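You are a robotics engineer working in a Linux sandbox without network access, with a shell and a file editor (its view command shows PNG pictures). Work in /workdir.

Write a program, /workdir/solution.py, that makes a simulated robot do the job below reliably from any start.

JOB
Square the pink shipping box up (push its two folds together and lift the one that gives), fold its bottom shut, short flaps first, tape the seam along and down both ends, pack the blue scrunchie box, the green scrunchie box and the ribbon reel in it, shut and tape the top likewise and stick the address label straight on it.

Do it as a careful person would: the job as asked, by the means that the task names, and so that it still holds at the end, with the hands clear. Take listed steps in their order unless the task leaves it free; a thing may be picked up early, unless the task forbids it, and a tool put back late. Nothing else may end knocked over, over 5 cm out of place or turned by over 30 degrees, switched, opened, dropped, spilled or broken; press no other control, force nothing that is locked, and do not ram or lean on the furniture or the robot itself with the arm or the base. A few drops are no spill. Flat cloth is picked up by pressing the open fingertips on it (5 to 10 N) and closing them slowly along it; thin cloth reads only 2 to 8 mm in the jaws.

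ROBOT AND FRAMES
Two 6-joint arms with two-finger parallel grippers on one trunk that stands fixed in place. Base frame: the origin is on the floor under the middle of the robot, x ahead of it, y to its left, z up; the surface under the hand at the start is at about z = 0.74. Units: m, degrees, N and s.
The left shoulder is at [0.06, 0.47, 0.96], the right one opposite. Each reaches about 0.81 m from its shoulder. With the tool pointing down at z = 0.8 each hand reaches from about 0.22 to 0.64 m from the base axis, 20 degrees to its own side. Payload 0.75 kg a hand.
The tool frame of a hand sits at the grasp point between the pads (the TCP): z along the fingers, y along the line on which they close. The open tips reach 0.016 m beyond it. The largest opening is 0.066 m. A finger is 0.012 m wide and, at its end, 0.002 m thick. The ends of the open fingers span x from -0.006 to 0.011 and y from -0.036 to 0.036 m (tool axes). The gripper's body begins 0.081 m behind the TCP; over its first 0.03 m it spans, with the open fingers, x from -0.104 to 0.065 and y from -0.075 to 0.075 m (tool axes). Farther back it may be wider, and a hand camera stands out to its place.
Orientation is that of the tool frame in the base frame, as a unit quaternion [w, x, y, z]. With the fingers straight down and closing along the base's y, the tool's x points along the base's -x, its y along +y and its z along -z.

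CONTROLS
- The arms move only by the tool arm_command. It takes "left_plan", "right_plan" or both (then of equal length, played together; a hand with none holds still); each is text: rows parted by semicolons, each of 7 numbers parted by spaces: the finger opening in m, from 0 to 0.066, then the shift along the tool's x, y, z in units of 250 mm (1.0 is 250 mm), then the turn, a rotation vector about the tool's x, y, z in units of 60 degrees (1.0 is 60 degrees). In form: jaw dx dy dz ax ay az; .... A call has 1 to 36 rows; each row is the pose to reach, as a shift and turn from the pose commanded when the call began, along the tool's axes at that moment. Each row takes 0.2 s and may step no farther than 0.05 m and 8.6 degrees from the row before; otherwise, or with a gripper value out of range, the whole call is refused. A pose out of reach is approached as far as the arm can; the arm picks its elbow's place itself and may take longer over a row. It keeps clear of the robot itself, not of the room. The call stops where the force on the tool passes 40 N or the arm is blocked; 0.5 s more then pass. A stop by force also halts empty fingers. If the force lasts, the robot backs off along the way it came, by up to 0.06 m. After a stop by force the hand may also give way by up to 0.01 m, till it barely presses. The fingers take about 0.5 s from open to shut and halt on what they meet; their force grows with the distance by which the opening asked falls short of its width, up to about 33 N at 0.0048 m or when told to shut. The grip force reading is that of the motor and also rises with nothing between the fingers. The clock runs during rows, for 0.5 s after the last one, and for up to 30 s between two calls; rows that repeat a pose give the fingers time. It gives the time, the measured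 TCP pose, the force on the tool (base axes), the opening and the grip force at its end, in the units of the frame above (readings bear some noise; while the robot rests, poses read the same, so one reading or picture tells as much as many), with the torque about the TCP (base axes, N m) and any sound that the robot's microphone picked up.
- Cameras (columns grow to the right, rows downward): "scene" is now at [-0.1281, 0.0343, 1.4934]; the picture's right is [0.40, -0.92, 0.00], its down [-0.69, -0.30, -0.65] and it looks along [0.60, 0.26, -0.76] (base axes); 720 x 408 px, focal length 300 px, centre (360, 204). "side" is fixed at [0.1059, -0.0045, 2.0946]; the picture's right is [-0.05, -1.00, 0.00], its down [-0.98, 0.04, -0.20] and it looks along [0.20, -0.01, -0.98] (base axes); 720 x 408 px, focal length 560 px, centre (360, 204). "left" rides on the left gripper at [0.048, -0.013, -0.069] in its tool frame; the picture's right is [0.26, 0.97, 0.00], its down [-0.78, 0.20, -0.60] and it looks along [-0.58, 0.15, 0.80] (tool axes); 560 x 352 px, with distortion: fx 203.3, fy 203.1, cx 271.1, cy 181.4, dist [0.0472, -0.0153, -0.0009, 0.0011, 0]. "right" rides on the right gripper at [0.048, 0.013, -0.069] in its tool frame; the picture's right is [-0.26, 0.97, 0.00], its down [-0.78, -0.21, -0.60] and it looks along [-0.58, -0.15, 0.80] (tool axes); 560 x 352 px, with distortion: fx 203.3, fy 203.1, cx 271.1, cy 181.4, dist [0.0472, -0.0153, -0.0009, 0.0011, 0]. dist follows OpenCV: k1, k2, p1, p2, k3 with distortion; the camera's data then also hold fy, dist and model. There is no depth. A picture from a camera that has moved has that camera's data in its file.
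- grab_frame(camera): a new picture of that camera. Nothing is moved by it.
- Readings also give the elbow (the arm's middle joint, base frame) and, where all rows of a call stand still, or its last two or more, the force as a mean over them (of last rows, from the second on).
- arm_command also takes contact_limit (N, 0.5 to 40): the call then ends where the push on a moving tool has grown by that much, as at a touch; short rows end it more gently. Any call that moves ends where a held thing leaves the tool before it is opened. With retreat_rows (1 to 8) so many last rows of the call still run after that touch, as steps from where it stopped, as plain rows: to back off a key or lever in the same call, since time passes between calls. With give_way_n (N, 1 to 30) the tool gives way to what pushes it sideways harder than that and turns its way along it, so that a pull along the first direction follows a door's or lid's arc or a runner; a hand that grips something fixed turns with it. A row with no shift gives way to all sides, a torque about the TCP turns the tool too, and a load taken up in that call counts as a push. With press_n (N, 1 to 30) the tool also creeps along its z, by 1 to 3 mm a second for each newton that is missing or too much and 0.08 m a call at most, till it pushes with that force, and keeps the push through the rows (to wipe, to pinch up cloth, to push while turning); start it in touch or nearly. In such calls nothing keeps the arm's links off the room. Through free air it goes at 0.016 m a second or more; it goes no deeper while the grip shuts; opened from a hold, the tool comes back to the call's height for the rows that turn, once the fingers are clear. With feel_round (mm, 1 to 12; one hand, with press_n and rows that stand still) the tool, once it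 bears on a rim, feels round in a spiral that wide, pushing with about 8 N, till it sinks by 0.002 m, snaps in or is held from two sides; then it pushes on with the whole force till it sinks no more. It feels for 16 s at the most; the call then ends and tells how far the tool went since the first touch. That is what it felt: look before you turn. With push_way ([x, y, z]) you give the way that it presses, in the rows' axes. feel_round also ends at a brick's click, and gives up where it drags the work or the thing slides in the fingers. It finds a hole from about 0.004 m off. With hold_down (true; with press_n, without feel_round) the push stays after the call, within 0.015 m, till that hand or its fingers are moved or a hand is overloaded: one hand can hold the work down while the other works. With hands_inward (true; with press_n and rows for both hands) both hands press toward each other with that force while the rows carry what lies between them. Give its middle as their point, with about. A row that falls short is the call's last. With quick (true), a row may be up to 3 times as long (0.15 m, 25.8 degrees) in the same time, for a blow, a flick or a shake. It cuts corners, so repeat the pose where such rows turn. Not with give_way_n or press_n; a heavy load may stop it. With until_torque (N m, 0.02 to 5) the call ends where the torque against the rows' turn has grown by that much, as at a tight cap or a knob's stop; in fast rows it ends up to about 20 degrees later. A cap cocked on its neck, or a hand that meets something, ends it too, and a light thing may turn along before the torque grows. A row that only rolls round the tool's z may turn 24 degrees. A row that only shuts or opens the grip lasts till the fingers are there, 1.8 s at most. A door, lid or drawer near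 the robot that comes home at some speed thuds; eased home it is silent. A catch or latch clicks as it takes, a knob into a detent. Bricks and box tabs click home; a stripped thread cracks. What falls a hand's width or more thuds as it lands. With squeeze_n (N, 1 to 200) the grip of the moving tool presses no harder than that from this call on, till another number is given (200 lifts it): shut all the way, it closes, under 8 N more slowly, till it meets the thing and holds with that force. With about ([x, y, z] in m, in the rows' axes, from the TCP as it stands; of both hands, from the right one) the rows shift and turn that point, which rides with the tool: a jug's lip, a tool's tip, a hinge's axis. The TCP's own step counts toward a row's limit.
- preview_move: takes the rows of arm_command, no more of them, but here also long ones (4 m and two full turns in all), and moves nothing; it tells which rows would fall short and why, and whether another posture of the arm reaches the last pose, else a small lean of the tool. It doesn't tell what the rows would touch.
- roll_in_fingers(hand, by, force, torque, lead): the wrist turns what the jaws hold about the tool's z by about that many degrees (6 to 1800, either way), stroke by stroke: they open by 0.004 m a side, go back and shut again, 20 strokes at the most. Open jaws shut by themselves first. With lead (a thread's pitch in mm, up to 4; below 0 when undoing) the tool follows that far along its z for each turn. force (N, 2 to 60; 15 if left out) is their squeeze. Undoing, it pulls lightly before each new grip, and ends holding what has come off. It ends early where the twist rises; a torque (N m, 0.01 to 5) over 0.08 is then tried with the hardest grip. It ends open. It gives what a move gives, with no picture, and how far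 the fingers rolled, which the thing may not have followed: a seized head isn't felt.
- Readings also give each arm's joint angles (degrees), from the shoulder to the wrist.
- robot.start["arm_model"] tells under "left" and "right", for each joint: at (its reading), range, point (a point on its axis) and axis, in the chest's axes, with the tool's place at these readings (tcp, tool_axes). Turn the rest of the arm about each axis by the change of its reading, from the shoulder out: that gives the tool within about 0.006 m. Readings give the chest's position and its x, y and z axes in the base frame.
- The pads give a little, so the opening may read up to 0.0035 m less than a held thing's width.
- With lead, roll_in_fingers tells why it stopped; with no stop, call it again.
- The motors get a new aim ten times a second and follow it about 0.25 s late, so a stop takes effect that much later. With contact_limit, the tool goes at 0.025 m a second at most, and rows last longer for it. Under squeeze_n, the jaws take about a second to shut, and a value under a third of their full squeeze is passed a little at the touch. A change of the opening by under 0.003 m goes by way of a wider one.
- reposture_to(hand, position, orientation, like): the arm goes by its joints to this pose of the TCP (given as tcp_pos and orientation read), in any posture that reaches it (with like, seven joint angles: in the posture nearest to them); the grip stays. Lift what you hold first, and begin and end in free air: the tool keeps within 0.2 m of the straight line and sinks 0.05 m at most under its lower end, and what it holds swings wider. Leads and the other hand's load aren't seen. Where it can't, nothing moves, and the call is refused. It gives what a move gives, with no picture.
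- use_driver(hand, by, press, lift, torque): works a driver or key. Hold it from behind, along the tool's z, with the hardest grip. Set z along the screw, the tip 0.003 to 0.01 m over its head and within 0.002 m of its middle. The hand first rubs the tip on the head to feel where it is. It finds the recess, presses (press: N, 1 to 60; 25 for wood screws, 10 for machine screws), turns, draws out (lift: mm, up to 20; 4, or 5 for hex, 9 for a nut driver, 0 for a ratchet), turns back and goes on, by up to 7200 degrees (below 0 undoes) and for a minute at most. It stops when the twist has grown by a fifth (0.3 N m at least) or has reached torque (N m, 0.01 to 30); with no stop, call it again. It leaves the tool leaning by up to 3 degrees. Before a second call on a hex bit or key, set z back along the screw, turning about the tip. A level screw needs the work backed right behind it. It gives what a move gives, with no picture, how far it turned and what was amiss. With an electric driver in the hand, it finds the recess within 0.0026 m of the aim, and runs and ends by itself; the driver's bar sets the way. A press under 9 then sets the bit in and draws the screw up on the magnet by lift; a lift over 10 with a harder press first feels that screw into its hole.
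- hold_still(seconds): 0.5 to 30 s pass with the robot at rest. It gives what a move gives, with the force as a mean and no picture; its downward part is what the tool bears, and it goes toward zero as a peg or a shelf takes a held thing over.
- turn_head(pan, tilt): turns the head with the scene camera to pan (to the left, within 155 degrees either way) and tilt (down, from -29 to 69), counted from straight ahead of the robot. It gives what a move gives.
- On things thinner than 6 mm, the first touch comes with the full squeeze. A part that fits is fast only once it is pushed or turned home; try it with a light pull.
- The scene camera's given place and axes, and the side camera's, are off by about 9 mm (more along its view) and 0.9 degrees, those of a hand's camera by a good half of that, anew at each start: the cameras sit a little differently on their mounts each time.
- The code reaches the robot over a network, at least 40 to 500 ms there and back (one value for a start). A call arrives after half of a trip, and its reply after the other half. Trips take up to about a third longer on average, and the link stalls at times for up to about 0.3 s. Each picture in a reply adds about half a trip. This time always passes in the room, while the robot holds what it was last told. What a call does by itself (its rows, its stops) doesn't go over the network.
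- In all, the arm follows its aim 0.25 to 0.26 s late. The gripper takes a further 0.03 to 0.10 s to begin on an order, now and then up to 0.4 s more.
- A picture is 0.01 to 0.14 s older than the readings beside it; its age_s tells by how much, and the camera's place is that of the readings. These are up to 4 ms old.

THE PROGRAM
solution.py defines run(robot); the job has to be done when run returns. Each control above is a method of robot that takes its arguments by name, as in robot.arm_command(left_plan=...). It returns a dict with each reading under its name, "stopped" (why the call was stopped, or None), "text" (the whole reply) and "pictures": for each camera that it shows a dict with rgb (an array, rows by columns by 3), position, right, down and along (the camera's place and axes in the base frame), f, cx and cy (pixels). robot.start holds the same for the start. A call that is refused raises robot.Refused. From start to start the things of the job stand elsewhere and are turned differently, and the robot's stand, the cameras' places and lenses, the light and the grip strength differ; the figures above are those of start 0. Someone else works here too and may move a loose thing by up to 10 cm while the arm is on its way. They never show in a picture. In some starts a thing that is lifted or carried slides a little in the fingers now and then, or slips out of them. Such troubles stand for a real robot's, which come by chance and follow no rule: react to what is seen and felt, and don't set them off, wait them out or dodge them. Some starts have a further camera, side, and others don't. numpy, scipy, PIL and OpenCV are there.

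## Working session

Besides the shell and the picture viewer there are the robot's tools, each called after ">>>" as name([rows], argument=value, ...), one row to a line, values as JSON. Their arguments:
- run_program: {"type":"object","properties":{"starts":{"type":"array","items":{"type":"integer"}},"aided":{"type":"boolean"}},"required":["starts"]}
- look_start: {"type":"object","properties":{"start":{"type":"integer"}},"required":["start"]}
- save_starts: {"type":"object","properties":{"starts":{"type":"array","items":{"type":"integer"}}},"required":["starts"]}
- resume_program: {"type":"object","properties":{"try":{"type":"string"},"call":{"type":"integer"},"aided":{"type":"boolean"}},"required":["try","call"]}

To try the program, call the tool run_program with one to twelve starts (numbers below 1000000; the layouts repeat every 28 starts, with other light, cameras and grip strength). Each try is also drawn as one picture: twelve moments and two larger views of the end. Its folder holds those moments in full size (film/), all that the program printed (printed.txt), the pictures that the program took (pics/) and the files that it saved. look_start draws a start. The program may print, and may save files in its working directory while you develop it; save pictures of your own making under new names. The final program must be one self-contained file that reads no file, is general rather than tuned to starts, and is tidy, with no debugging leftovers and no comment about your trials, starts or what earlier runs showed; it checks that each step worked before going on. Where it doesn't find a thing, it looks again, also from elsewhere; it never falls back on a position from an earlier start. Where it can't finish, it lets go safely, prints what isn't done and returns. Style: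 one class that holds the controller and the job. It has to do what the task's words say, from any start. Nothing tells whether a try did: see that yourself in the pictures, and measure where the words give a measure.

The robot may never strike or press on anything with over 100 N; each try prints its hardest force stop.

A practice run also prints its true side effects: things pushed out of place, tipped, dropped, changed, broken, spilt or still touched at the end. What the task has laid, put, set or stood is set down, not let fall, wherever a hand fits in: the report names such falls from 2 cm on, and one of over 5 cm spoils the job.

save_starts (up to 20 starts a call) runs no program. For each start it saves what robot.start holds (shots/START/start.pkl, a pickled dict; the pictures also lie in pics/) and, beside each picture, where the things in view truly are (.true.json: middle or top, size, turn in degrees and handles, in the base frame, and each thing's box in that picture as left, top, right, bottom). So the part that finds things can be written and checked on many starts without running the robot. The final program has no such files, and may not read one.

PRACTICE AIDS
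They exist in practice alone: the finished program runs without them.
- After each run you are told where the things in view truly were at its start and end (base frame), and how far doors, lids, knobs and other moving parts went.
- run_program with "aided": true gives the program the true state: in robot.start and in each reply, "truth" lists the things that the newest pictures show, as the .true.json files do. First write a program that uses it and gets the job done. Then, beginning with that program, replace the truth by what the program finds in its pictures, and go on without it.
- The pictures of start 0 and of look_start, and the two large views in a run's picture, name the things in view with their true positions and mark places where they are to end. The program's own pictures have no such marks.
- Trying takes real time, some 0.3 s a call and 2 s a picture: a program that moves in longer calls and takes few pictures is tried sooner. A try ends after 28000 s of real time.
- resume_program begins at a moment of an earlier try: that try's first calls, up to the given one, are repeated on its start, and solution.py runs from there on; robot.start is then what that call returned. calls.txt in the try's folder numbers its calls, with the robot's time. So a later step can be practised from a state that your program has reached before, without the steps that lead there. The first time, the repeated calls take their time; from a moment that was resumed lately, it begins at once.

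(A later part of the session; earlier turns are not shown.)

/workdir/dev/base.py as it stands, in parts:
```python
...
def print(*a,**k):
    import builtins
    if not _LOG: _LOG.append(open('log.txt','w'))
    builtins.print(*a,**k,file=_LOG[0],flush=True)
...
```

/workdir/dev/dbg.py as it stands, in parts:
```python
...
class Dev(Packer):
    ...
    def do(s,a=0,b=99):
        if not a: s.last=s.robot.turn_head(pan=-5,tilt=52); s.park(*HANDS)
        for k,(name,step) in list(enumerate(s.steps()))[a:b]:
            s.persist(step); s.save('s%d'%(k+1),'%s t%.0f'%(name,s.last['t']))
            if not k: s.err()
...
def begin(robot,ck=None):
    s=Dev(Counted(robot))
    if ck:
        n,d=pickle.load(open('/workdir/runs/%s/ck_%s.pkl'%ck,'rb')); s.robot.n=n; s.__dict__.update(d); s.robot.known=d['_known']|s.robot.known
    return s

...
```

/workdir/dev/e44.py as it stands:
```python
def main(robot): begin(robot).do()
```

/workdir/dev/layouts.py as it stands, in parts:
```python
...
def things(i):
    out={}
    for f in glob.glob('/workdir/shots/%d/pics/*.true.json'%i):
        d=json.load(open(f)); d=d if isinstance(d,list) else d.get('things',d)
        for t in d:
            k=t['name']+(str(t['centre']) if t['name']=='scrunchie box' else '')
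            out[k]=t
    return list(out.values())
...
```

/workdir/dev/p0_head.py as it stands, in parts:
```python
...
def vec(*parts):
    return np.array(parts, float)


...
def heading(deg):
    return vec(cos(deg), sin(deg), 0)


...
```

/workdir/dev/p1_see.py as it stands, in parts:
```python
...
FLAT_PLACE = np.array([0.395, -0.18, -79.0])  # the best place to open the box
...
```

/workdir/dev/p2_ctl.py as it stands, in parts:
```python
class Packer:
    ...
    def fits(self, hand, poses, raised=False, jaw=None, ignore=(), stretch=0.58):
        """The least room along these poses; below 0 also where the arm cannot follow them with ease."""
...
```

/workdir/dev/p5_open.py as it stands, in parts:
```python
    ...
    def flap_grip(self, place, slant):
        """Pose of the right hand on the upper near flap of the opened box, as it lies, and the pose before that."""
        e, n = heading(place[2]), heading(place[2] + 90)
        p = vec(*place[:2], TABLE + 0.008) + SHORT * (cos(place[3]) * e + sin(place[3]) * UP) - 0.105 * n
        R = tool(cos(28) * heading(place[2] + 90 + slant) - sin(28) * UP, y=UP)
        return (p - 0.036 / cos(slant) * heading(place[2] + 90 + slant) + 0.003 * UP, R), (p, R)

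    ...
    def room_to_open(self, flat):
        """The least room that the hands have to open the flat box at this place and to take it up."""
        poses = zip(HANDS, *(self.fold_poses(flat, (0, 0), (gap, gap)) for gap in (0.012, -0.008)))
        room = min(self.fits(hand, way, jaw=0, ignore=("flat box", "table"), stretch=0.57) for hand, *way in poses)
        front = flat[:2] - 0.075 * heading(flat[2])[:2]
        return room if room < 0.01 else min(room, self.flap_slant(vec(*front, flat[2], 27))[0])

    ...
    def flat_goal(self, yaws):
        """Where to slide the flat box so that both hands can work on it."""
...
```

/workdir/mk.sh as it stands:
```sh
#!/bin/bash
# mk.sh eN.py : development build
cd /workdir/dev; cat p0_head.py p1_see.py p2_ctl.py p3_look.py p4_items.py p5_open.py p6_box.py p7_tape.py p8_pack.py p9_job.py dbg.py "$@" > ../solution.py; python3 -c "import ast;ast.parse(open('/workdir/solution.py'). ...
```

```bash
cd /workdir/dev; cat p7_tape.py p8_pack.py p9_job.py
```

```text
    # ------------------------------------------------------------------ taping

    def gun_grip_at(self, place):
        """Pose of the right hand on the handle of a gun that lies at this place."""
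        u = heading(place[2])
        return vec(*place[:2], 0) + rz(place[2]) @ GUN_GRIP, tool(cos(55) * u - sin(55) * UP, x=-u)

    def take_gun(self, attempt):
        if attempt:
            self.survey("gun", hands=["right"])
        seen = self.things["gun"]
        p, R = self.gun_grip_at(seen)
        self.jaw["right"] = 0.05
        self.bring(right=(p - 0.06 * R[:, 2] + 0.06 * UP, R), raised=True)
        if not self.confirm("gun", self.look("right")) or np.linalg.norm(self.things["gun"][:2] - seen[:2]) > 0.02:
            raise Failed("the tape gun is no longer where it was")
        self.err("gun")
        place = self.things["gun"]
        p, R = self.gun_grip_at(place)
        self.move("right", p - 0.045 * R[:, 2], R, speed=0.1)
        self.learn("right")
        if not self.move("right", p, speed=0.06) or not self.clasp("right", 0.019, 0.025):
            raise Failed("the fingers missed the tape gun's handle")
        self.gun_place, self.gun_axes = place, R.T @ rz(place[2]) @ ry(3)
        body = np.vstack([*gun_handle((0, 0, 0)), gun_roll((0, 0, 0))[0][::3], ROLLER + 0.027 * UP, ROLLER - 0.027 * UP])
        self.carried["right"] = 0.3, self.gun_axes @ vec(0.07, 0.015, 0), (body - GUN_GRIP) @ self.gun_axes.T
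        self.contact["right"] = self.gun_axes @ (ROLLER - GUN_GRIP)
        del self.walls["gun"]
        self.carry("right", "tape gun", 0.015, [(p + 0.02 * UP,), (p + 0.12 * UP, R @ ry(20))], speed=0.08)

    def return_gun(self):
        p, R = self.gun_grip_at(self.gun_place)
        self.bring(right=(p + 0.12 * UP, R @ ry(20)), raised=True)
        self.go(right=[(p + 0.02 * UP, R), (p + 0.001 * UP,)], speed=0.06)
        self.carried["right"], self.contact["right"] = None, TIP
        self.grip("right", 0.05)
        self.go(right=[(p - 0.05 * R[:, 2],), (p - 0.06 * R[:, 2] + 0.1 * UP, R @ ry(15))])
        self.put_on_map("gun", self.gun_place)

    def gun_pose(self, along, height, lean, against=0.0, down=0.0):
        """Way point of the right hand that has the roller's middle this far along the seam and over the flaps,
        and pushes with it along the seam and down."""
        c, e, n = self.frame()
        R = np.column_stack([sin(lean) * e - cos(lean) * UP, cos(lean) * e + sin(lean) * UP, -n]) @ self.gun_axes.T
        return c + along * e + (0.003 + height) * UP - R @ self.contact["right"], R, None, against * e - down * UP

    def see_held_gun(self):
        """Measures how the gun sits in the hand."""
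        view, (p, R) = self.look("scene"), self.here("right")

        def placed(points, slip):
            return p + slip[3:] + (points - GUN_GRIP + vec(slip[1], 0, slip[2])) @ (R @ self.gun_axes @ ry(slip[0])).T

        terms = [(view, hue, lambda slip, shape=shape: [placed(shape((0, 0, 0))[0], slip)]) for hue, shape in THINGS["gun"][4]]
        slip, _, agree = fit(terms, np.zeros(6), (4, 0.004, 0.003, 0.003, 0.003, 0.003), (10, 6, 3, 2))
        self.gun_note(slip, agree, placed)
        if agree.mean() > 0.3:
            self.contact["right"] = (placed(ROLLER, slip) - p) @ R
            self.gun_axes = self.gun_axes @ ry(slip[0])

    def roll(self, *spots, speed=0.035):
        """Takes the roller through these spots (see gun_pose); gives how often tape was heard to come off."""
        self.heard = []
        self.carry("right", "tape gun", 0.015, [self.gun_pose(*spot) for spot in spots], speed=speed, turn=15)
        self.roll_note()
        return self.heard.count("rip")

    def lay_tape(self, attempt):
        """With the left hand holding the flaps: rolls tape up the right end, along the seam and down the left end."""
        wall, top, push = END + 0.009, 0.009, 9 + 2 * attempt
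        self.bring(right=self.gun_pose(END + 0.03, 0.055, 7), raised=True)
        self.see_held_gun()
        self.go(left=(None, None, None, -22 * UP))
        self.see_standing()
        self.save("t%d" % self.upright)
        self.roll((wall + 0.022, 0.03, 7), (wall + 0.016, -0.05, 7), speed=0.08)
        self.learn("right")
        self.roll((wall, -0.05, 7), (wall, -0.05, 7, -push))
        self.roll((wall, -0.002, 7, -push))
        self.roll((END + 0.004, 0.016, 8), (END - 0.008, 0.015, 10), (END - 0.01, top, 13, 0, 9), (0.024, top, 20, 0, 9))
        c, e, n = self.frame()
        slant = tool(0.5 * e - 0.5 * n - 0.7 * UP, x=-UP)
        spot = c - 0.02 * e + 0.056 * n + 0.003 * UP - slant @ TIP
        self.shift("left", 0.055 * UP)
        self.play({"left": self.sweep("left", self.reach("left", spot + 0.05 * UP - 0.03 * e + 0.02 * n, slant, self.joints["left"]))})
        self.go(left=[(spot + 0.02 * UP, slant, 0.0), (spot,), (spot, None, None, -20 * UP)], speed=0.05)
        self.see_standing()
        self.roll((-0.05, top, 24, 0, 9), (-END + 0.01, top, 40, 0, 8), (-END - 0.012, top, 42, 0, 4), (-END - 0.03, 0.002, 45))
        self.roll((-END - 0.025, -0.003, 50), (-wall, -0.004, 50), (-wall, -0.004, 50, push))
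        self.roll((-wall, -0.028, 58, push), (-wall, -0.053, 62, push))
        self.roll((-wall, -0.053, 62), (-END - 0.03, -0.05, 52), (-END - 0.04, -0.03, 35), (-END - 0.035, 0.04, 20))
        self.roll((0, 0.06, 20), (0.1, 0.06, 10), speed=0.08)
        self.shift("left", 0.06 * UP)

    def tape_missing(self):
        """The parts of the box on which the cameras see no tape where it should be."""
        c, e, n = self.frame()
        self.jaw.update(dict.fromkeys(HANDS, OPEN))
        self.bring(*[(c - 0.18 * inward + 0.085 * UP, tool(cos(70) * inward - sin(70) * UP, x=-inward)) for inward in (e, -e)])
        views = {hand: self.look(hand) for hand in HANDS}
        self.park(*HANDS)
        self.see_standing()
        c, e, n = self.frame()
        parts = {"seam": (self.look("scene"), [c + along * e + 0.004 * UP for along in np.linspace(-0.09, 0.09, 19)])}
        for hand in HANDS:
            parts[hand + " end"] = views[hand], [c + MIRROR[hand] * END * e - down * UP for down in np.linspace(0.012, 0.032, 5)]
        self.tape_note(parts)
        return [name for name, (view, line) in parts.items()
                if view.share(amber, np.array([[spot + across * n for across in (-0.005, 0, 0.005)] for spot in line])).mean() < 0.8]

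    def tape(self, attempt):
        """Tapes the shut flaps and puts the gun back."""
        if attempt:
            self.see_standing()
            hold, slant = self.seam_hold()
            self.jaw["left"] = OPEN
            self.bring(left=(hold + 0.07 * UP, slant), raised=True)
            self.go(left=[(hold + 0.012 * UP,), (hold,), (hold, None, None, -10 * UP)], speed=0.06)
        self.persist(self.take_gun, ["right"])
        try:
            self.lay_tape(attempt)
        finally:
            self.return_gun()
        missing = self.tape_missing()
        if missing:
            raise Failed("no tape is seen on the " + " and the ".join(missing))

    # ------------------------------------------------------------------ packing and labelling

    def in_box(self, name):
        """Looks into the box; true if the item is there."""
        c, e, n = self.frame()
        self.bring(left=(c - 0.02 * e - 0.02 * n + 0.13 * UP, tool(0.3 * e - UP, x=-n)))
        spots = [c + along * e + across * n - 0.05 * UP for along, across in product(np.arange(-0.1, 0.1, 0.004), np.arange(-0.07, 0.07, 0.004))]
        area = self.look("left").share(THINGS[name][4][0][0], np.array(spots)).sum() * 0.004**2
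        self.note("area %.1f" % (1e4 * area))
        return area > 0.0005

    def pack(self, name, attempt):
        """Sets an item into the box: the scrunchie boxes side by side, the reel on them between the short flaps."""
        if attempt and self.in_box(name):
            return
        self.park("left")
        self.survey(name)
        grips = self.item_grips("left", name, self.things[name], [PACKING], -0.005)
        if not grips:
            plan = self.plan_removal(name, 0.054)
            if plan:
                self.remove(name, *plan)
            raise Failed(f"the {name} lies where it cannot be taken for packing")
        self.take_item("left", name, grips[0][1])
        along, across, floor, tilt = {"blue box": (0.04, 0.011, 0.748, 15), "green box": (-0.028, 0.011, 0.748, -7), "reel": (0, 0.025, 0.782, 4)}[name]

        def poses():
            c, e, n = self.frame()
            (p, R), (_, steep) = (self.item_grip(name, c + along * e + across * n, self.box[2] - 90, PACKING, -angle) for angle in (tilt, tilt + 15))
            p = p + (floor - TABLE + 0.0007 * abs(tilt)) * UP
            return (vec(*p[:2], 0.97), steep), (vec(*p[:2], 0.9), R), (p + 0.02 * UP, R), (p, R)

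        self.bring(left=poses()[0])
        self.see_standing()
        high, inside, low, down = poses()
        self.carry("left", name, 0.02, [high, inside], speed=0.06)
        self.learn("left")
        self.carry("left", name, 0.02, [low, down], speed=0.04)
        self.note("down")
        self.grip("left", 0.061)
        self.carried["left"] = None
        self.go(left=[inside, high], speed=0.08)
        if not self.in_box(name):
            raise Failed(f"the {name} is not in the box")
        self.items_note()

    def label_grip(self, place, ahead, over=0.002, twist=0.0):
        """Pose of the left hand with its tips this far ahead of the label's middle."""
        R = tool(cos(12) * heading(place[2] + twist) - sin(12) * UP, x=heading(place[2] + twist - 90))
        return vec(*place[:2], 0.816 + over) + ahead * heading(place[2]) - R @ TIP, R

    def take_label(self, attempt):
        """Pinches the label's free edge and twists it off its feeder."""
        self.survey("label")
        seen = self.things["label"]
        self.jaw["left"] = 0.02
        self.bring(left=(vec(*seen[:2], 0.9) - 0.085 * heading(seen[2]), tool(0.2 * heading(seen[2]) - UP, x=-heading(seen[2]))))
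        if not self.confirm("label", self.look("left")):
            raise Failed("the label is no longer where it was")
        self.err("label")
        place = self.things["label"]
        room = {way: min(self.fits("left", [self.label_grip(place, -0.016, twist=twist) for twist in (0, 25 * way)], True, ignore=["label"]), 0.012)
                for way in (1, -1)}
        ways = sorted(room, key=room.get, reverse=True)
        self.bring(left=self.label_grip(place, -0.07, 0.03), raised=True)
        self.go(left=[self.label_grip(place, -0.05)], speed=0.08)
        self.learn("left")
        self.go(left=[self.label_grip(place, -0.016)], speed=0.05)
        self.grip("left", 0)
        for twist in [24 * way for way in ways if room[way] > 0 or way == ways[0]]:
            self.go(left=[self.label_grip(place, -0.016, twist=twist)], turn=8)
            self.label_note("twisted %d" % twist)
            self.go(left=[self.label_grip(place, -0.016, 0.022, twist)], speed=0.03)
            self.label_note("lifted")
            if self.short("left")[2] > -0.008:
                self.go(left=[self.label_grip(place, -0.05, 0.035, twist), self.label_grip(place, -0.08, 0.07)], speed=0.05)
                return twist
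            self.go(left=[self.label_grip(place, -0.016, twist=twist), self.label_grip(place, -0.016)], speed=0.03, turn=15)
        self.go(left=[(None, None, 0.02)] * 2 + [self.label_grip(place, -0.06)], speed=0.05)
        raise Failed("the label does not come off its feeder")

    def see_label(self, view, middle, yaw, droop):
        """Measures a label that is near this place and hangs down ahead by about droop degrees.
        Gives its middle and its yaw, or None."""
        def sheet(x):
            return [x[:3] + label((0, 0, 0))[0] * (1, 1, 0) @ (rz(x[3]) @ ry(x[4])).T + 0.0003 * CORNERS[:, 2:] * UP]

        fits = [fit([(view, white, sheet)], (*middle, yaw + turn, droop), (0.008, 0.008, 0.003, 10, droop + 1), (20, 12, 6, 3, 2)) for turn in (0, -15, 15)]
        x, _, agree = max(fits, key=lambda result: result[2][0])
        self.label_note("seen %s %s %.2f" % (f3(x[:3]), f1(x[3:]), agree[0]))
        return (x[:3], x[3]) if agree[0] > 0.3 else None

    def stick_label(self, attempt):
        """Lays the label square on the near flap and presses it down."""
        twist = self.take_label(attempt)
        self.save("l")
        self.see_standing()
        c, e, n = self.frame()
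        middle = c - 0.033 * n + 0.003 * UP
        slip, aside = -0.6 * twist, 0.0

        def pose(over, pitch):
            R = tool(cos(pitch) * heading(self.box[2] - slip) - sin(pitch) * UP, y=-UP)
            return middle - 0.016 * e - aside * n + over * UP - R @ TIP, R

        self.bring(left=pose(0.05, 15), raised=True)
        self.jaw["right"] = OPEN
        self.bring(right=(middle + 0.085 * e + 0.1 * UP, tool(-0.15 * e - UP, x=e)))
        seen = self.see_label(self.look("right"), middle + 0.042 * UP, self.box[2], 15)
        if not seen:
            raise Failed("the label is not in the fingers")
        slip += seen[1] - self.box[2]
        aside = (seen[0] - self.tip("left") - 0.016 * heading(seen[1])) @ n
        self.go(left=[pose(0.04, 20), pose(0.022, 30), pose(0.006, 35)], speed=0.03)
        self.label_note("laid")
        flat = tool(-0.5 * e - UP, x=e)

        def press(along, across=0.0):
            p = middle + along * e + across * n + 0.002 * UP - flat @ TIP
            return [(p + 0.012 * UP, flat, None, FREE), (p,), (p, None, None, -8 * UP)]

        self.jaw["right"] = 0.04
        self.go(right=[(press(0.02)[0][0] + 0.03 * UP, flat), *press(0.02)], speed=0.06)
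        self.label_note("pressed")
        self.grip("left", 0.008)
        p, R = self.aim("left")
        self.go(left=[(p + 0.002 * UP - 0.04 * R[:, 2],), (p + 0.06 * UP - 0.08 * R[:, 2],)], speed=0.03)
        self.label_note("let go")
        self.go(right=[press(0.02)[0], *press(0), press(0)[0], *press(-0.02), press(-0.02)[0]], speed=0.06)
        self.go(right=[(middle + 0.085 * e + 0.1 * UP, tool(-0.15 * e - UP, x=e), OPEN)])
        self.labelled = True
        seen = self.see_label(self.look("right"), middle, self.box[2], 0)
        self.park(*HANDS)
        if not seen or abs(seen[1] - self.box[2]) > 8:
            print("The label does not sit straight on the box.")

    # ------------------------------------------------------------------ the job

    def persist(self, step, hands=HANDS, tries=4):
        """Runs a step; where it fails, backs the hands off and tries again."""
        for attempt in range(tries):
            try:
                return step(attempt)
            except Failed as trouble:
                print(f"Try {attempt + 1}: {trouble}.")
                self.withdraw(*hands)
                if attempt == tries - 1:
                    raise

    def steps(self):
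        return [("measuring the table", self.calibrate), ("opening the box", self.open_flat), ("standing it up", self.stand_up),
                ("squaring it", self.square), ("shutting its bottom", self.shut), ("taping its bottom", self.tape),
                ("turning it over", self.turn_over), *((f"packing the {name}", partial(self.pack, name)) for name in ITEMS),
                ("shutting its top", self.shut), ("taping its top", self.tape), ("labelling it", self.stick_label)]

    def work(self):
        self.last = self.robot.turn_head(pan=-5, tilt=52)
        self.park(*HANDS)
        steps = self.steps()
        for done, (_, step) in enumerate(steps):
            try:
                self.persist(step)
            except (Failed, self.robot.Refused) as trouble:
                print(f"Stopped, as {trouble}. Not done: {', '.join(name for name, _ in steps[done:])}.")
                return
        print("The box is packed, taped and labelled.")
```

```bash
cd /workdir/dev; cat dbg.py dry.py e24.py; cat fl.py; cat ../show.sh ../last.sh
```

```text
import pickle, time, os, builtins
_LOG=[]
def log(*a):
    if not _LOG: _LOG.append(open('log.txt','w'))
    builtins.print(*a,file=_LOG[0],flush=True)
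def f3(v): return '['+' '.join('%.3f'%x for x in v)+']'
def f1(v): return '['+' '.join('%.1f'%x for x in v)+']'
def f0(v): return '['+' '.join('%.0f'%x for x in v)+']'
class Counted:
    def __init__(s,r,n=0): s._r=r; s.n=n; s.start=r.start; s.Refused=r.Refused; s.truth=r.start.get('truth'); s.known={}; s.take(s.truth,0)
    def take(s,truth,t):
        for x in truth or []:
            k=x['name']
            if k=='scrunchie box':
                near=[n for n in s.known if n.startswith(k)]; 
                if len(near)<2 and all(np.linalg.norm(vec(*s.known[n]['centre'])-x['centre'])>0.02 for n in near): k+=str(len(near))
                else: k=min(near,key=lambda n:np.linalg.norm(vec(*s.known[n]['centre'])-x['centre']))
            s.known[k]=x|{'t':t}
    def __getattr__(s,k):
        f=getattr(s._r,k)
        def g(**kw):
            s.n+=1
            try: o=f(**kw); s.reply=o
            except s.Refused as ex: log('#%d REFUSED'%s.n,k,str(ex)[:200]); raise
            if 'truth' in o: s.truth=o['truth']; s.take(s.truth,o.get('t'))
            return o
        return g
class Dev(Packer):
    verbose=False
    def send(s,rows,options):
        ok=Packer.send(s,rows,options); s.trace(rows[0],ok)
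        with open('forces.pkl','ab') as f:
            for h in rows[0]: pickle.dump(dict(n=s.robot.n,h=h,ok=ok,sent=s.sent[h],q=s.read_joints(h),aim=s.joints[h],off=s.offset[h],way=s.way[h],F=s.last[h+'_wrist_force'],T=s.last[h+'_torque'],w=s.width(h),carried=s.carried[h]),f)
        return ok
    def trace(s,hs,ok=True):
        r=s.last
        extra=[l for l in r['text'].split('\n') if l and not l.startswith(('t:','left_','right_','chest','head','left joints','right joints','truth','stops so far'))]
        for h in hs if s.verbose or not ok else ():
            p,R=s.aim(h); p2,R2=s.here(h)
            log('#%d t%.0f'%(s.robot.n,r['t']),h[0],f3(p),'e',f1((p2-p)*1e3),f1(turn_of(R2@R.T)),'F',f0(r[h+'_wrist_force']),'w%.1f'%(1e3*r[h+'_gripper_width']),'q',f0(s.read_joints(h)))
        if extra: log('   #%d >>'%s.robot.n,' | '.join(extra)[:200])
    def look(s,camera):
        v=Packer.look(s,camera)
        pickle.dump(dict(name=camera,pic=s.robot.reply['pictures'][camera],joints=v.joints,error=s.error[camera].copy(),grey=v.grey,truth=s.robot.truth,known=s.robot.known,t=s.last['t'],things=dict(s.things),box=s.box,tools={h:s.here(h) for h in HANDS}),open('view_%03d_%s.pkl'%(s.robot.n,camera),'wb'))
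        return v
    def snap(s,*cams):
        for c in cams: r=s.robot.grab_frame(camera=c)
    def T(s,name):
        l=[t for t in s.robot.truth or [] if t['name']==name]; return l[0] if l else None
    def info(s,tag='',cam=None):
        if cam: s.snap(cam)
        o=[]
        for t in s.robot.truth or []:
            n=t['name']
            if n=='pink shipping box': o.append('BOX %s yaw %s tilt %s'%(f3(t['centre']),t['yaw'],t['tilt']))
            elif n.startswith('pink') and 'now' in t: o.append('%s=%g'%(n.split()[3][0].upper()+n.split()[4][0],t['now']+0.0)) if abs(t['now'])>0.15 and n[-9:] not in('back wall','ight wall') else None
        log('   #%d'%s.robot.n,tag,' '.join(sorted(o,key=lambda x:(len(x)<12,x[1],x))))
    def note(s,tag):
        s.info('%s t%.0f short %s %s'%(tag,s.last['t'],f0(s.short('left')*1e3),f0(s.short('right')*1e3)))
    def save(s,name,text=''):
        log('==',name,'call',s.robot.n,text)
        pickle.dump((s.robot.n,{k:v for k,v in s.__dict__.items() if k not in('robot','last')}|{'_truth':s.robot.truth,'_known':s.robot.known}),open('ck_%s.pkl'%name,'wb'))
    def err(s,*names):
        K=s.robot.known; o=[]
        for n in names or s.things:
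            p=s.things[n]
            c=[t for k,t in K.items() if k.startswith({'flat box':'pink shipping box','reel':'ribbon reel','gun':'red tape gun','label':'address label'}.get(n,'scrunchie box')) and (n!='flat box' or k=='pink shipping box')]
            if not c: continue
            t=min(c,key=lambda t:np.linalg.norm(vec(*t['centre'][:2])-p[:2])); q=vec(*t['centre'][:2])+(0.075*heading(t['yaw'])[:2] if n=='flat box' else 0)
            o.append('%s %s %.1f'%(n,f0(1e3*(p[:2]-q)),0 if n=='reel' else wrap(p[2]-t['yaw'],90)))
        log('   ERR',' | '.join(o))
    def remove(s,name,*a):
        log('remove',name,f3(s.things[name]),a[0],a[1][1:],f3(a[2]),'t%.0f'%s.last['t']); Packer.remove(s,name,*a)
    def confirm(s,name,view):
        ok=Packer.confirm(s,name,view); ok or log('confirm',name,ok); return ok
    def see_box(s,shape,guess,spread,cameras=('scene',)):
        V=[]; lk=s.look; s.look=lambda c:V.append(lk(c)) or V[-1]
        try: x=Packer.see_box(s,shape,guess,spread,cameras)
        finally: del s.look
        _,sd,ag=fit([(v,pink,shape) for v in V],x,spread,(2,))
        s.info('box %s %s ag %s'%(f3(x[:2]),f1(x[2:]),f0(ag*100))); return x
    def tbox(s):
        b=s.T('pink shipping box')
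        if not b: return None
        return vec(*b['centre'])+(-1 if s.upright else 1)*0.0765*heading(b['yaw']+90),heading(b['yaw']),heading(b['yaw']+90),b['yaw']
    def gun_note(s,slip,agree,placed):
        g=s.T('red tape gun'); c,e,n=s.frame(); F=np.array([e,n,UP])
        log('   gun slip %.1f'%slip[0],f0(1e3*slip[1:]),'ag',f0(100*agree),g and ('model-true %s fit-true %s tilt %s'%(*(f0(1e3*F@(placed(vec(0,0,.769),x)-g['centre'])) for x in(0*slip,slip)),g['tilt'])))
    def roll_note(s):
        c,e,n=s.frame(); F=np.array([e,n,UP]); at=lambda P:F@(P[0]+P[1]@s.contact['right']-c-0.003*UP); t=s.tbox()
        log('   #%d roll aim'%s.robot.n,f0(1e3*at(s.aim('right'))[::2]),'at',f0(1e3*at(s.here('right'))),'w%.1f'%(1e3*s.width('right')),'F',f0(F@s.last['right_wrist_force']),'L',f0(1e3*F@s.short('left')),'%.0f'%s.last['left_wrist_force'][2],t and 'box %s %.0f'%(f0(1e3*F[:2]@(t[0]-c)),t[3]),' '.join(s.heard))
    def tape_note(s,parts):
        n=s.frame()[2]; log('   tape',*('%s %s'%(k,''.join('%d'%min(9,10*v.share(amber,np.array([p+a*n for a in(-.005,0,.005)])).mean()) for p in l)) for k,(v,l) in parts.items()))
    def items_note(s):
        t=s.tbox()
        if t: log('   items',*('%s %s %.0f/%.0f'%(x['name'][:3],f0(1e3*np.array([t[1],t[2],UP])@(x['centre']-t[0]*(1,1,0))),wrap(x['yaw']-t[3]-90,180),x['tilt']) for x in s.robot.truth if x['name'] in('scrunchie box','ribbon reel') and np.linalg.norm(x['centre']-t[0])<0.12))
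    def label_note(s,tag):
        t=s.T('address label'); u=s.T('label feeder'); b=s.tbox()
        log('   #%d'%s.robot.n,tag,'e',f0(1e3*s.short('left')),'w%.1f'%(1e3*s.width('left')),t and (t['centre'],wrap(t['yaw']+90,180),t['tilt'],t['foot_top_z']),u and (u['centre'][:2],u['yaw']),b and b[3])
    def persist(s,step,hands=HANDS,tries=4):
        def logged(k):
            try: return step(k)
            except Failed as ex:
                import traceback; log('FAILED #%d t%.0f'%(s.robot.n,s.last['t']),ex,' < '.join('%s:%d'%(f.name,f.lineno) for f in traceback.extract_tb(ex.__traceback__)[:0:-1][:3])); s.snap('scene')
                if DRY: raise RuntimeError
                raise
        return Packer.persist(s,logged,hands,min(tries,TRIES))
    def do(s,a=0,b=99):
        if not a: s.last=s.robot.turn_head(pan=-5,tilt=52); s.park(*HANDS)
        for k,(name,step) in list(enumerate(s.steps()))[a:b]:
            s.persist(step); s.save('s%d'%(k+1),'%s t%.0f'%(name,s.last['t']))
            if not k: s.err()
TRIES=2
def begin(robot,ck=None):
    s=Dev(Counted(robot))
    if ck:
        n,d=pickle.load(open('/workdir/runs/%s/ck_%s.pkl'%ck,'rb')); s.robot.n=n; s.__dict__.update(d); s.robot.known=d['_known']|s.robot.known
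    return s

DRY=bool(os.environ.get('DRY'))
if DRY:
    Dev.sees_flat=lambda s,h:True; Dev.see_box=lambda s,sh,g,*a:vec(*g); Dev.calibrate=lambda s,k:s.take_stock(); Dev.confirm=lambda s,n,v:True
    Dev.clasp=lambda s,h,a,b:s.grip(h,0) or True; Dev.carry=lambda s,h,n,t,w,**o:s.go(**{h:w},**o)
    _sv=Packer.survey; Dev.survey=lambda s,*n,**k:_sv(s,*n) if not s.things else None
    _k=[0]
    def _span(s): _k[0]+=1; return 0.3-0.006*_k[0] if 'flat box' in s.things else 0.217
    Dev.span=_span; _tm=Packer.tape_missing; Dev.tape_missing=lambda s:_tm(s) and []; _ib=Packer.in_box; Dev.in_box=lambda s,n:_ib(s,n) or True
    Dev.see_label=lambda s,v,m,y,d:(m,y); Dev.see_held_gun=lambda s:None; _sh=Packer.short; Dev.short=lambda s,h:_sh(s,h)*(s.force[h] is FREE or not s.force[h].any())
    _sd=Packer.send
    def _send(s,rows,o):
        for h in rows[0]:
            worst=min((s.room(h,*forward(h,r[h][1]),r[h][3],('box','flat box','table')),i) for i,r in enumerate(rows))
            if worst[0]<0.002:
                import inspect; p,R=forward(h,rows[worst[1]][h][1]); W=s.walls; near=min(W,key=lambda k:1 if k in('box','flat box','table') else min(gap_to(w,p+hand_points(h,rows[worst[1]][h][3])@R.T).min() for w in W[k]))
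                log('TIGHT',h,near,'%.0f'%(1e3*worst[0]),f3(p),[f.function for f in inspect.stack()[2:7] if f.function not in('go','move','travel','both','logged','persist')])
        return _sd(s,rows,o)
    Dev.send=_send

def run(robot):
    import traceback
    try: main(robot)
    except Exception as ex:
        if DRY: raise
        log('CRASH',repr(ex),' < '.join('%s:%d'%(f.name,f.lineno) for f in traceback.extract_tb(ex.__traceback__)[::-1]))
"""dry.py START [RUN CK]: runs ../solution.py on an ideal robot (frozen pictures and truth), to catch errors"""
import sys,pickle,runpy,os,numpy as np,json,glob
from scipy.spatial.transform import Rotation
os.environ['DRY']='1'; os.makedirs('/workdir/tmp/dry',exist_ok=True); os.chdir('/workdir/tmp/dry'); G=runpy.run_path('/workdir/solution.py')
S=pickle.load(open('/workdir/shots/%d/start.pkl'%(int(sys.argv[1])%28),'rb')); H=G['HANDS']
sys.path.insert(0,'/workdir/dev'); from layouts import things
class M:
    class Refused(Exception): pass
    def __init__(s):
        s.off={h:np.zeros(6) for h in H}; s.t=0; s.truth=things(int(sys.argv[1])%28); s.pics=S['pictures']
        s.q={h:np.delete(S[h+'_joint angles'],2) for h in H}; s.pose={h:G['forward'](h,s.q[h]) for h in H}; s.jaw={h:0.066 for h in H}
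        if len(sys.argv)>2:
            n,d=pickle.load(open('/workdir/runs/%s/ck_%s.pkl'%tuple(sys.argv[2:4]),'rb'))
            s.pose=dict(d['sent']); s.q={h:d['joints'][h].copy() for h in H}; s.jaw=dict(d['jaw']); s.truth=d['_truth']
            f=[x for x in sorted(glob.glob('/workdir/runs/%s/view_*_scene.pkl'%sys.argv[2])) if int(x[-13:-10])<=n+3]
            if f: s.pics=dict(s.pics,scene=pickle.load(open(f[-1],'rb'))['pic'])
        s.start=s.rep()
    def rep(s):
        r={'t':s.t,'stopped':None,'text':'','truth':s.truth}
        for h in H:
            p,R=s.pose[h]; q=G['inverse'](h,p,R,s.q[h])
            if q is None: print('ROBOT CANNOT REACH',h,p); q=s.q[h]
            s.q[h]=q; q=q+G['SAG']*G['joint_loads'](h,q); p,R=G['forward'](h,q); x,y,z,w=Rotation.from_matrix(R).as_quat()
            r.update({h+'_tcp_pos':list(p),h+'_orientation':[w,x,y,z],h+'_joint angles':list(np.insert(q,2,0)),h+'_gripper_width':max(s.jaw[h],float(os.environ.get('W',0))),h+'_wrist_force':[0,0,0],h+'_grip_force':0,h+'_torque':[0,0,0]})
        return r
    def grab_frame(s,camera): return {'pictures':{camera:s.pics.get(camera,s.pics['scene'])},'text':'','stopped':None,'truth':s.truth}
    def arm_command(s,left_plan=None,right_plan=None,**k):
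        for h,pl in(('left',left_plan),('right',right_plan)):
            if not pl: continue
            p,R=s.pose[h]; rows=np.array([[float(x) for x in r.split()] for r in pl.split(';')])
            for r in rows:
                s.pose[h]=(p+R@r[1:4]*0.25,R@G['turned'](r[4:]*60)); s.jaw[h]=r[0]; q=s.q[h]; s.rep()
                if np.abs(s.q[h]-q).max()>25: print('JOINT JUMP',h,q.round(),s.q[h].round())
        s.t+=0.2*len(rows)+0.5; return s.rep()
    def reposture_to(s,hand,position,orientation,like):
        w,x,y,z=orientation; s.pose[hand]=(np.array(position),Rotation.from_quat([x,y,z,w]).as_matrix()); s.q[hand]=np.delete(like,2); s.t+=2; return s.rep()
    def __getattr__(s,k): return lambda **kw:s.rep()
m=M(); G['run'](m); print('dry ok, t %.0f'%m.t)
def lean_to(m,lean): return tool(-UP*cos(lean)-m*sin(lean),x=m)
def run(robot):
    s=begin(robot,('047_start3','c')); s.verbose=True
    def rep(tag):
        s.snap('side'); log('  ',tag,[(t['name'][:6],t['centre'],t['yaw'],t['tilt']) for t in s.robot.truth if t['name'] in('scrunchie box','ribbon reel','pink shipping box')])
    s.box=vec(.3495,-.0605,-91.7); c,e,n=s.frame()
    s.shift('right',vec(0,-0.06,0.05))
    s.shift('left',vec(0,0.04,0.08))
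    first=True
    for at,m,lean,off,h,spot,tilt,floor in ((vec(.338,.217,0),heading(100),30,.023,.034,(.04,.034),15,.748),(vec(.426,.267,0),heading(95),30,.023,.034,(-.028,.034),-7,.748),(vec(.524,.184,0),heading(140),28,0,.027,(0,.028),4,.782)):
        R=lean_to(m,lean); tip=at-off*m+(TABLE+h-0.014)*UP; p=tip-R@TIP
        if first: s.jump('left',p+0.12*UP,R); first=False
        else: s.move('left',p+0.12*UP,R)
        s.go(left=[(p+0.04*UP,R,OPEN)]); s.learn('left'); s.snap('left')
        s.move('left',p,speed=0.06); s.grip('left',0)
        B=turned(tilt*-n); Rp=B@lean_to(-n,lean)
        B=B if (Rp[:,2]@e)*tilt>=0 else turned(tilt*n); Rp=B@lean_to(-n,lean)
        q=c+spot[0]*e+spot[1]*n+(floor+h-0.014+0.026*abs(sin(tilt))+0.003)*UP-Rp@TIP
        hi=q.copy(); hi[2]=0.97
        Rh=turned(turn_of(B)*0+15*np.cross(e,UP)*1)@Rp
        Rh=Rh if Rh[:,2]@e>Rp[:,2]@e else turned(-15*np.cross(e,UP))@Rp
        s.go(left=[(p+0.05*UP,),(vec(p[0],p[1],0.97),),(hi,Rh)],speed=0.12); s.snap('left')
        s.go(left=[(vec(q[0],q[1],0.9),Rp)],speed=0.06); s.learn('left')
        s.go(left=[(q+0.02*UP,)],speed=0.05)
        s.go(left=[(q,)],speed=0.03); rep('down'); s.snap('scene')
        s.grip('left',0.061); rep('open')
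        s.go(left=[(vec(q[0],q[1],0.9),),(hi,Rh),(hi+vec(0.02,0.15,0),)],speed=0.08); rep('out')
    s.snap('scene'); s.save('a')
"""fl.py RUN FROM TO : hands' records of these calls"""
from v13 import *
for d in forces(sys.argv[1]):
    if int(sys.argv[2])<=d['n']<=int(sys.argv[3]):
        h=d['h']; p,R=forward(h,d['aim']); p2,R2=forward(h,d['q']+d['off'])
        print(d['n'],h[0],'ok' if d['ok'] else 'STOP',(1e3*p).round(),'e',(1e3*(p2-p)).round(),turn_of(R2@R.T).round(),'F',np.round(d['F']),'w%.1f'%(1e3*d['w']),'z',R[:,2].round(2))
#!/bin/bash
# show.sh [pattern] [cols] [scale]: log of the newest run and a mosaic of its pictures in tmp/a.png
cd /workdir; R=$(./last.sh); date +%T; cut -c1-330 $R/log.txt | tail -${N:-60}
python3 -c "
from lib_view import *
import re
f=[x for x in sorted(glob.glob('$R/pics/*.png')) if re.search('${1:-.}',x.split('/')[-1]) and '/000_' not in x][-${M:-6}:]
if f: mosaic(f,'tmp/a.png',${2:-3},${3:-0.9})
"
#!/bin/bash
ls -d /workdir/runs/* | sort -V | tail -${1:-1}
```

```bash
cd /workdir/dev; sed -i 's/PACKING, -angle) for angle/PACKING, angle) for angle/' p8_pack.py; ../mk.sh e44.py; time W=0.002 python3 dry.py 3 2>&1 | tail -8; grep -a 'TIGHT\|==\|FAIL\|remove' ../tmp/dry/log.txt | cut -c1-200
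```

```text
JOINT JUMP right [ -0.  10. 144. -50. -11.  37.] [   0.    7.  142. -102.   -7.   90.]
JOINT JUMP right [   0.    7.  142. -102.   -7.   90.] [   1.    4.  139. -147.  -11.  135.]
JOINT JUMP right [   1.    4.  139. -149.  -12.  138.] [   1.    6.  141. -122.   -8.  110.]
JOINT JUMP right [   1.    6.  141. -122.   -8.  110.] [  0.   9. 143. -74.  -8.  62.]
JOINT JUMP right [  0.   9. 143. -74.  -8.  62.] [ -0.  11. 144. -44. -12.  30.]
JOINT JUMP right [ -3.   7. 151. -39. -16.  24.] [  -2.   -1.  148. -100.   -9.   86.]
JOINT JUMP right [  -2.   -1.  148. -100.   -9.   86.] [  -1.   -6.  145. -153.  -16.  140.]
dry ok, t 581
== s1 call 5 measuring the table t8
== c call 7 
== s2 call 17 opening the box t39
TIGHT right platform -37 [0.233 -0.282 0.817] ['stand_up']
TIGHT right platform -5 [0.264 -0.222 0.814] ['grip', '<lambda>', 'stand_up']
TIGHT right platform -5 [0.264 -0.222 0.834] ['<lambda>', 'stand_up']
== s3 call 24 standing it up t62
== s4 call 31 squaring it t79
== g0 call 37 
== s5 call 60 shutting its bottom t142
TIGHT right gun -13 [0.406 -0.444 0.766] ['grip', '<lambda>', 'take_gun']
TIGHT right platform -36 [0.406 -0.444 0.776] ['<lambda>', 'take_gun']
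== t0 call 70 
TIGHT right platform -40 [0.406 -0.444 0.767] ['return_gun', 'tape']
== s6 call 95 taping its bottom t243
TIGHT left dresser -6 [0.439 0.386 1.339] ['park', 'turn_over']
TIGHT left dresser -9 [0.437 0.399 1.321] ['park', 'turn_over']
== s7 call 105 turning it over t286
TIGHT left blue box -19 [0.325 0.207 0.774] ['grip', '<lambda>', 'take_item', 'pack']
== s8 call 119 packing the blue box t314
TIGHT left green box -17 [0.410 0.263 0.776] ['grip', '<lambda>', 'take_item', 'pack']
== s9 call 133 packing the green box t343
TIGHT left reel -17 [0.496 0.168 0.769] ['grip', '<lambda>', 'take_item', 'pack']
== s10 call 147 packing the reel t370
== g1 call 153 
TIGHT left platform 1 [0.346 -0.061 0.850] ['turn_long_flap', 'shut']
TIGHT left platform 1 [0.302 -0.021 0.856] ['shut']
TIGHT left platform -11 [0.295 -0.024 0.861] ['shut']
== s11 call 176 shutting its top t431
TIGHT right gun -13 [0.406 -0.444 0.766] ['grip', '<lambda>', 'take_gun']
TIGHT right platform -36 [0.406 -0.444 0.776] ['<lambda>', 'take_gun']
== t1 call 185 
TIGHT right platform -40 [0.406 -0.444 0.767] ['return_gun', 'tape']
== s12 call 210 taping its top t531
TIGHT left label -11 [0.536 0.182 0.821] ['take_label', 'stick_label']
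TIGHT left label -1 [0.536 0.182 0.821] ['grip', 'take_label', 'stick_label']
TIGHT left label -2 [0.538 0.175 0.821] ['take_label', 'stick_label']
TIGHT left label 2 [0.538 0.175 0.826] ['take_label', 'stick_label']
== l call 219 
== s13 call 230 labelling it t581
real	0m9.044s
user	0m9.058s
sys	0m0.131s
```

```bash
cd /workdir; nproc; free -g | head -2
```

```text
2
               total        used        free      shared  buff/cache   available
Mem:               3           0           3           0           0           3
```

```bash
cd /workdir/dev; cat > /tmp/e.py <<'E'
def main(robot):
    s=begin(robot); s.do(0,1)
    flat=s.things['flat box']; goal=s.flat_goal(FLAT_PLACE[2]+vec(0,-7,7))
    print(flat,goal,s.room_to_open(flat),s.room_to_open(goal),s.leaflet,s.edges)
    for f in(flat,goal):
        front=f[:2]-0.075*heading(f[2])[:2]
        for sl in(58,50,42): print(sl,[p.round(3) for p,R in s.flap_grip(vec(*front,f[2],27),sl)],s.fits("right", s.flap_grip(vec(*front,f[2],27), sl), jaw=0.055, ignore=("flat box", "table")))
E
../mk.sh /tmp/e.py;  W=0.002 python3 dry.py 3 2>&1 | tail -8; cat v12.py | head -40
```

```text
[ 4.00388283e-01 -6.30009970e-02 -8.42912493e+01] [  0.365  -0.155 -86.   ] -0.005627933015004825 0.008748148784493648 0.5456831607652755 (np.float64(0.21600000000000005), np.float64(0.3160000000000002))
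58 [array([ 0.272, -0.193,  0.819]), array([ 0.302, -0.132,  0.816])] 0.005659277380076655
50 [array([ 0.27 , -0.178,  0.819]), array([ 0.302, -0.132,  0.816])] -1.0
42 [array([ 0.269, -0.168,  0.819]), array([ 0.302, -0.132,  0.816])] -0.022611196018672786
58 [array([ 0.232, -0.281,  0.819]), array([ 0.264, -0.221,  0.816])] -1.0
50 [array([ 0.231, -0.266,  0.819]), array([ 0.264, -0.221,  0.816])] -1.0
42 [array([ 0.231, -0.256,  0.819]), array([ 0.264, -0.221,  0.816])] -1.0
dry ok, t 8
from v0 import *
from layouts import things
exec(open('p2_ctl.py').read()+open('p3_look.py').read()+open('p4_items.py').read()+open('p5_open.py').read())
exec(open('v11.py').read().split('\n',3)[3].split("if __name__")[0])
ims=[]
for i in range(28):
    s=setup(i); im,add=top(s,i); add((210,210,210)); moves=[]; t=time.time()
    def rem(name,hand,g,spot,end): moves.append(name[0]+hand[0]+'%d/%d/%d'%(g[1],g[2],end[2])); s.put_on_map(name,spot)
    def sl(h,g): moves.append('S%d'%len(h)); s.put_on_map('flat box',g)
    s.remove=rem; s.slide_flat=sl; s.clear_table(); s.place_flat(); g=s.things['flat box']
    print(i,' '.join(moves),[n[0] for n in ITEMS if s.in_the_way(n,s.things[n])],'%.0f'%(max(-99,1e3*s.room_to_open(g))),'%.0f'%g[2],'%.0fs'%(time.time()-t),end=' | ')
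    add(); ims.append(im)
tile(ims,5)
```

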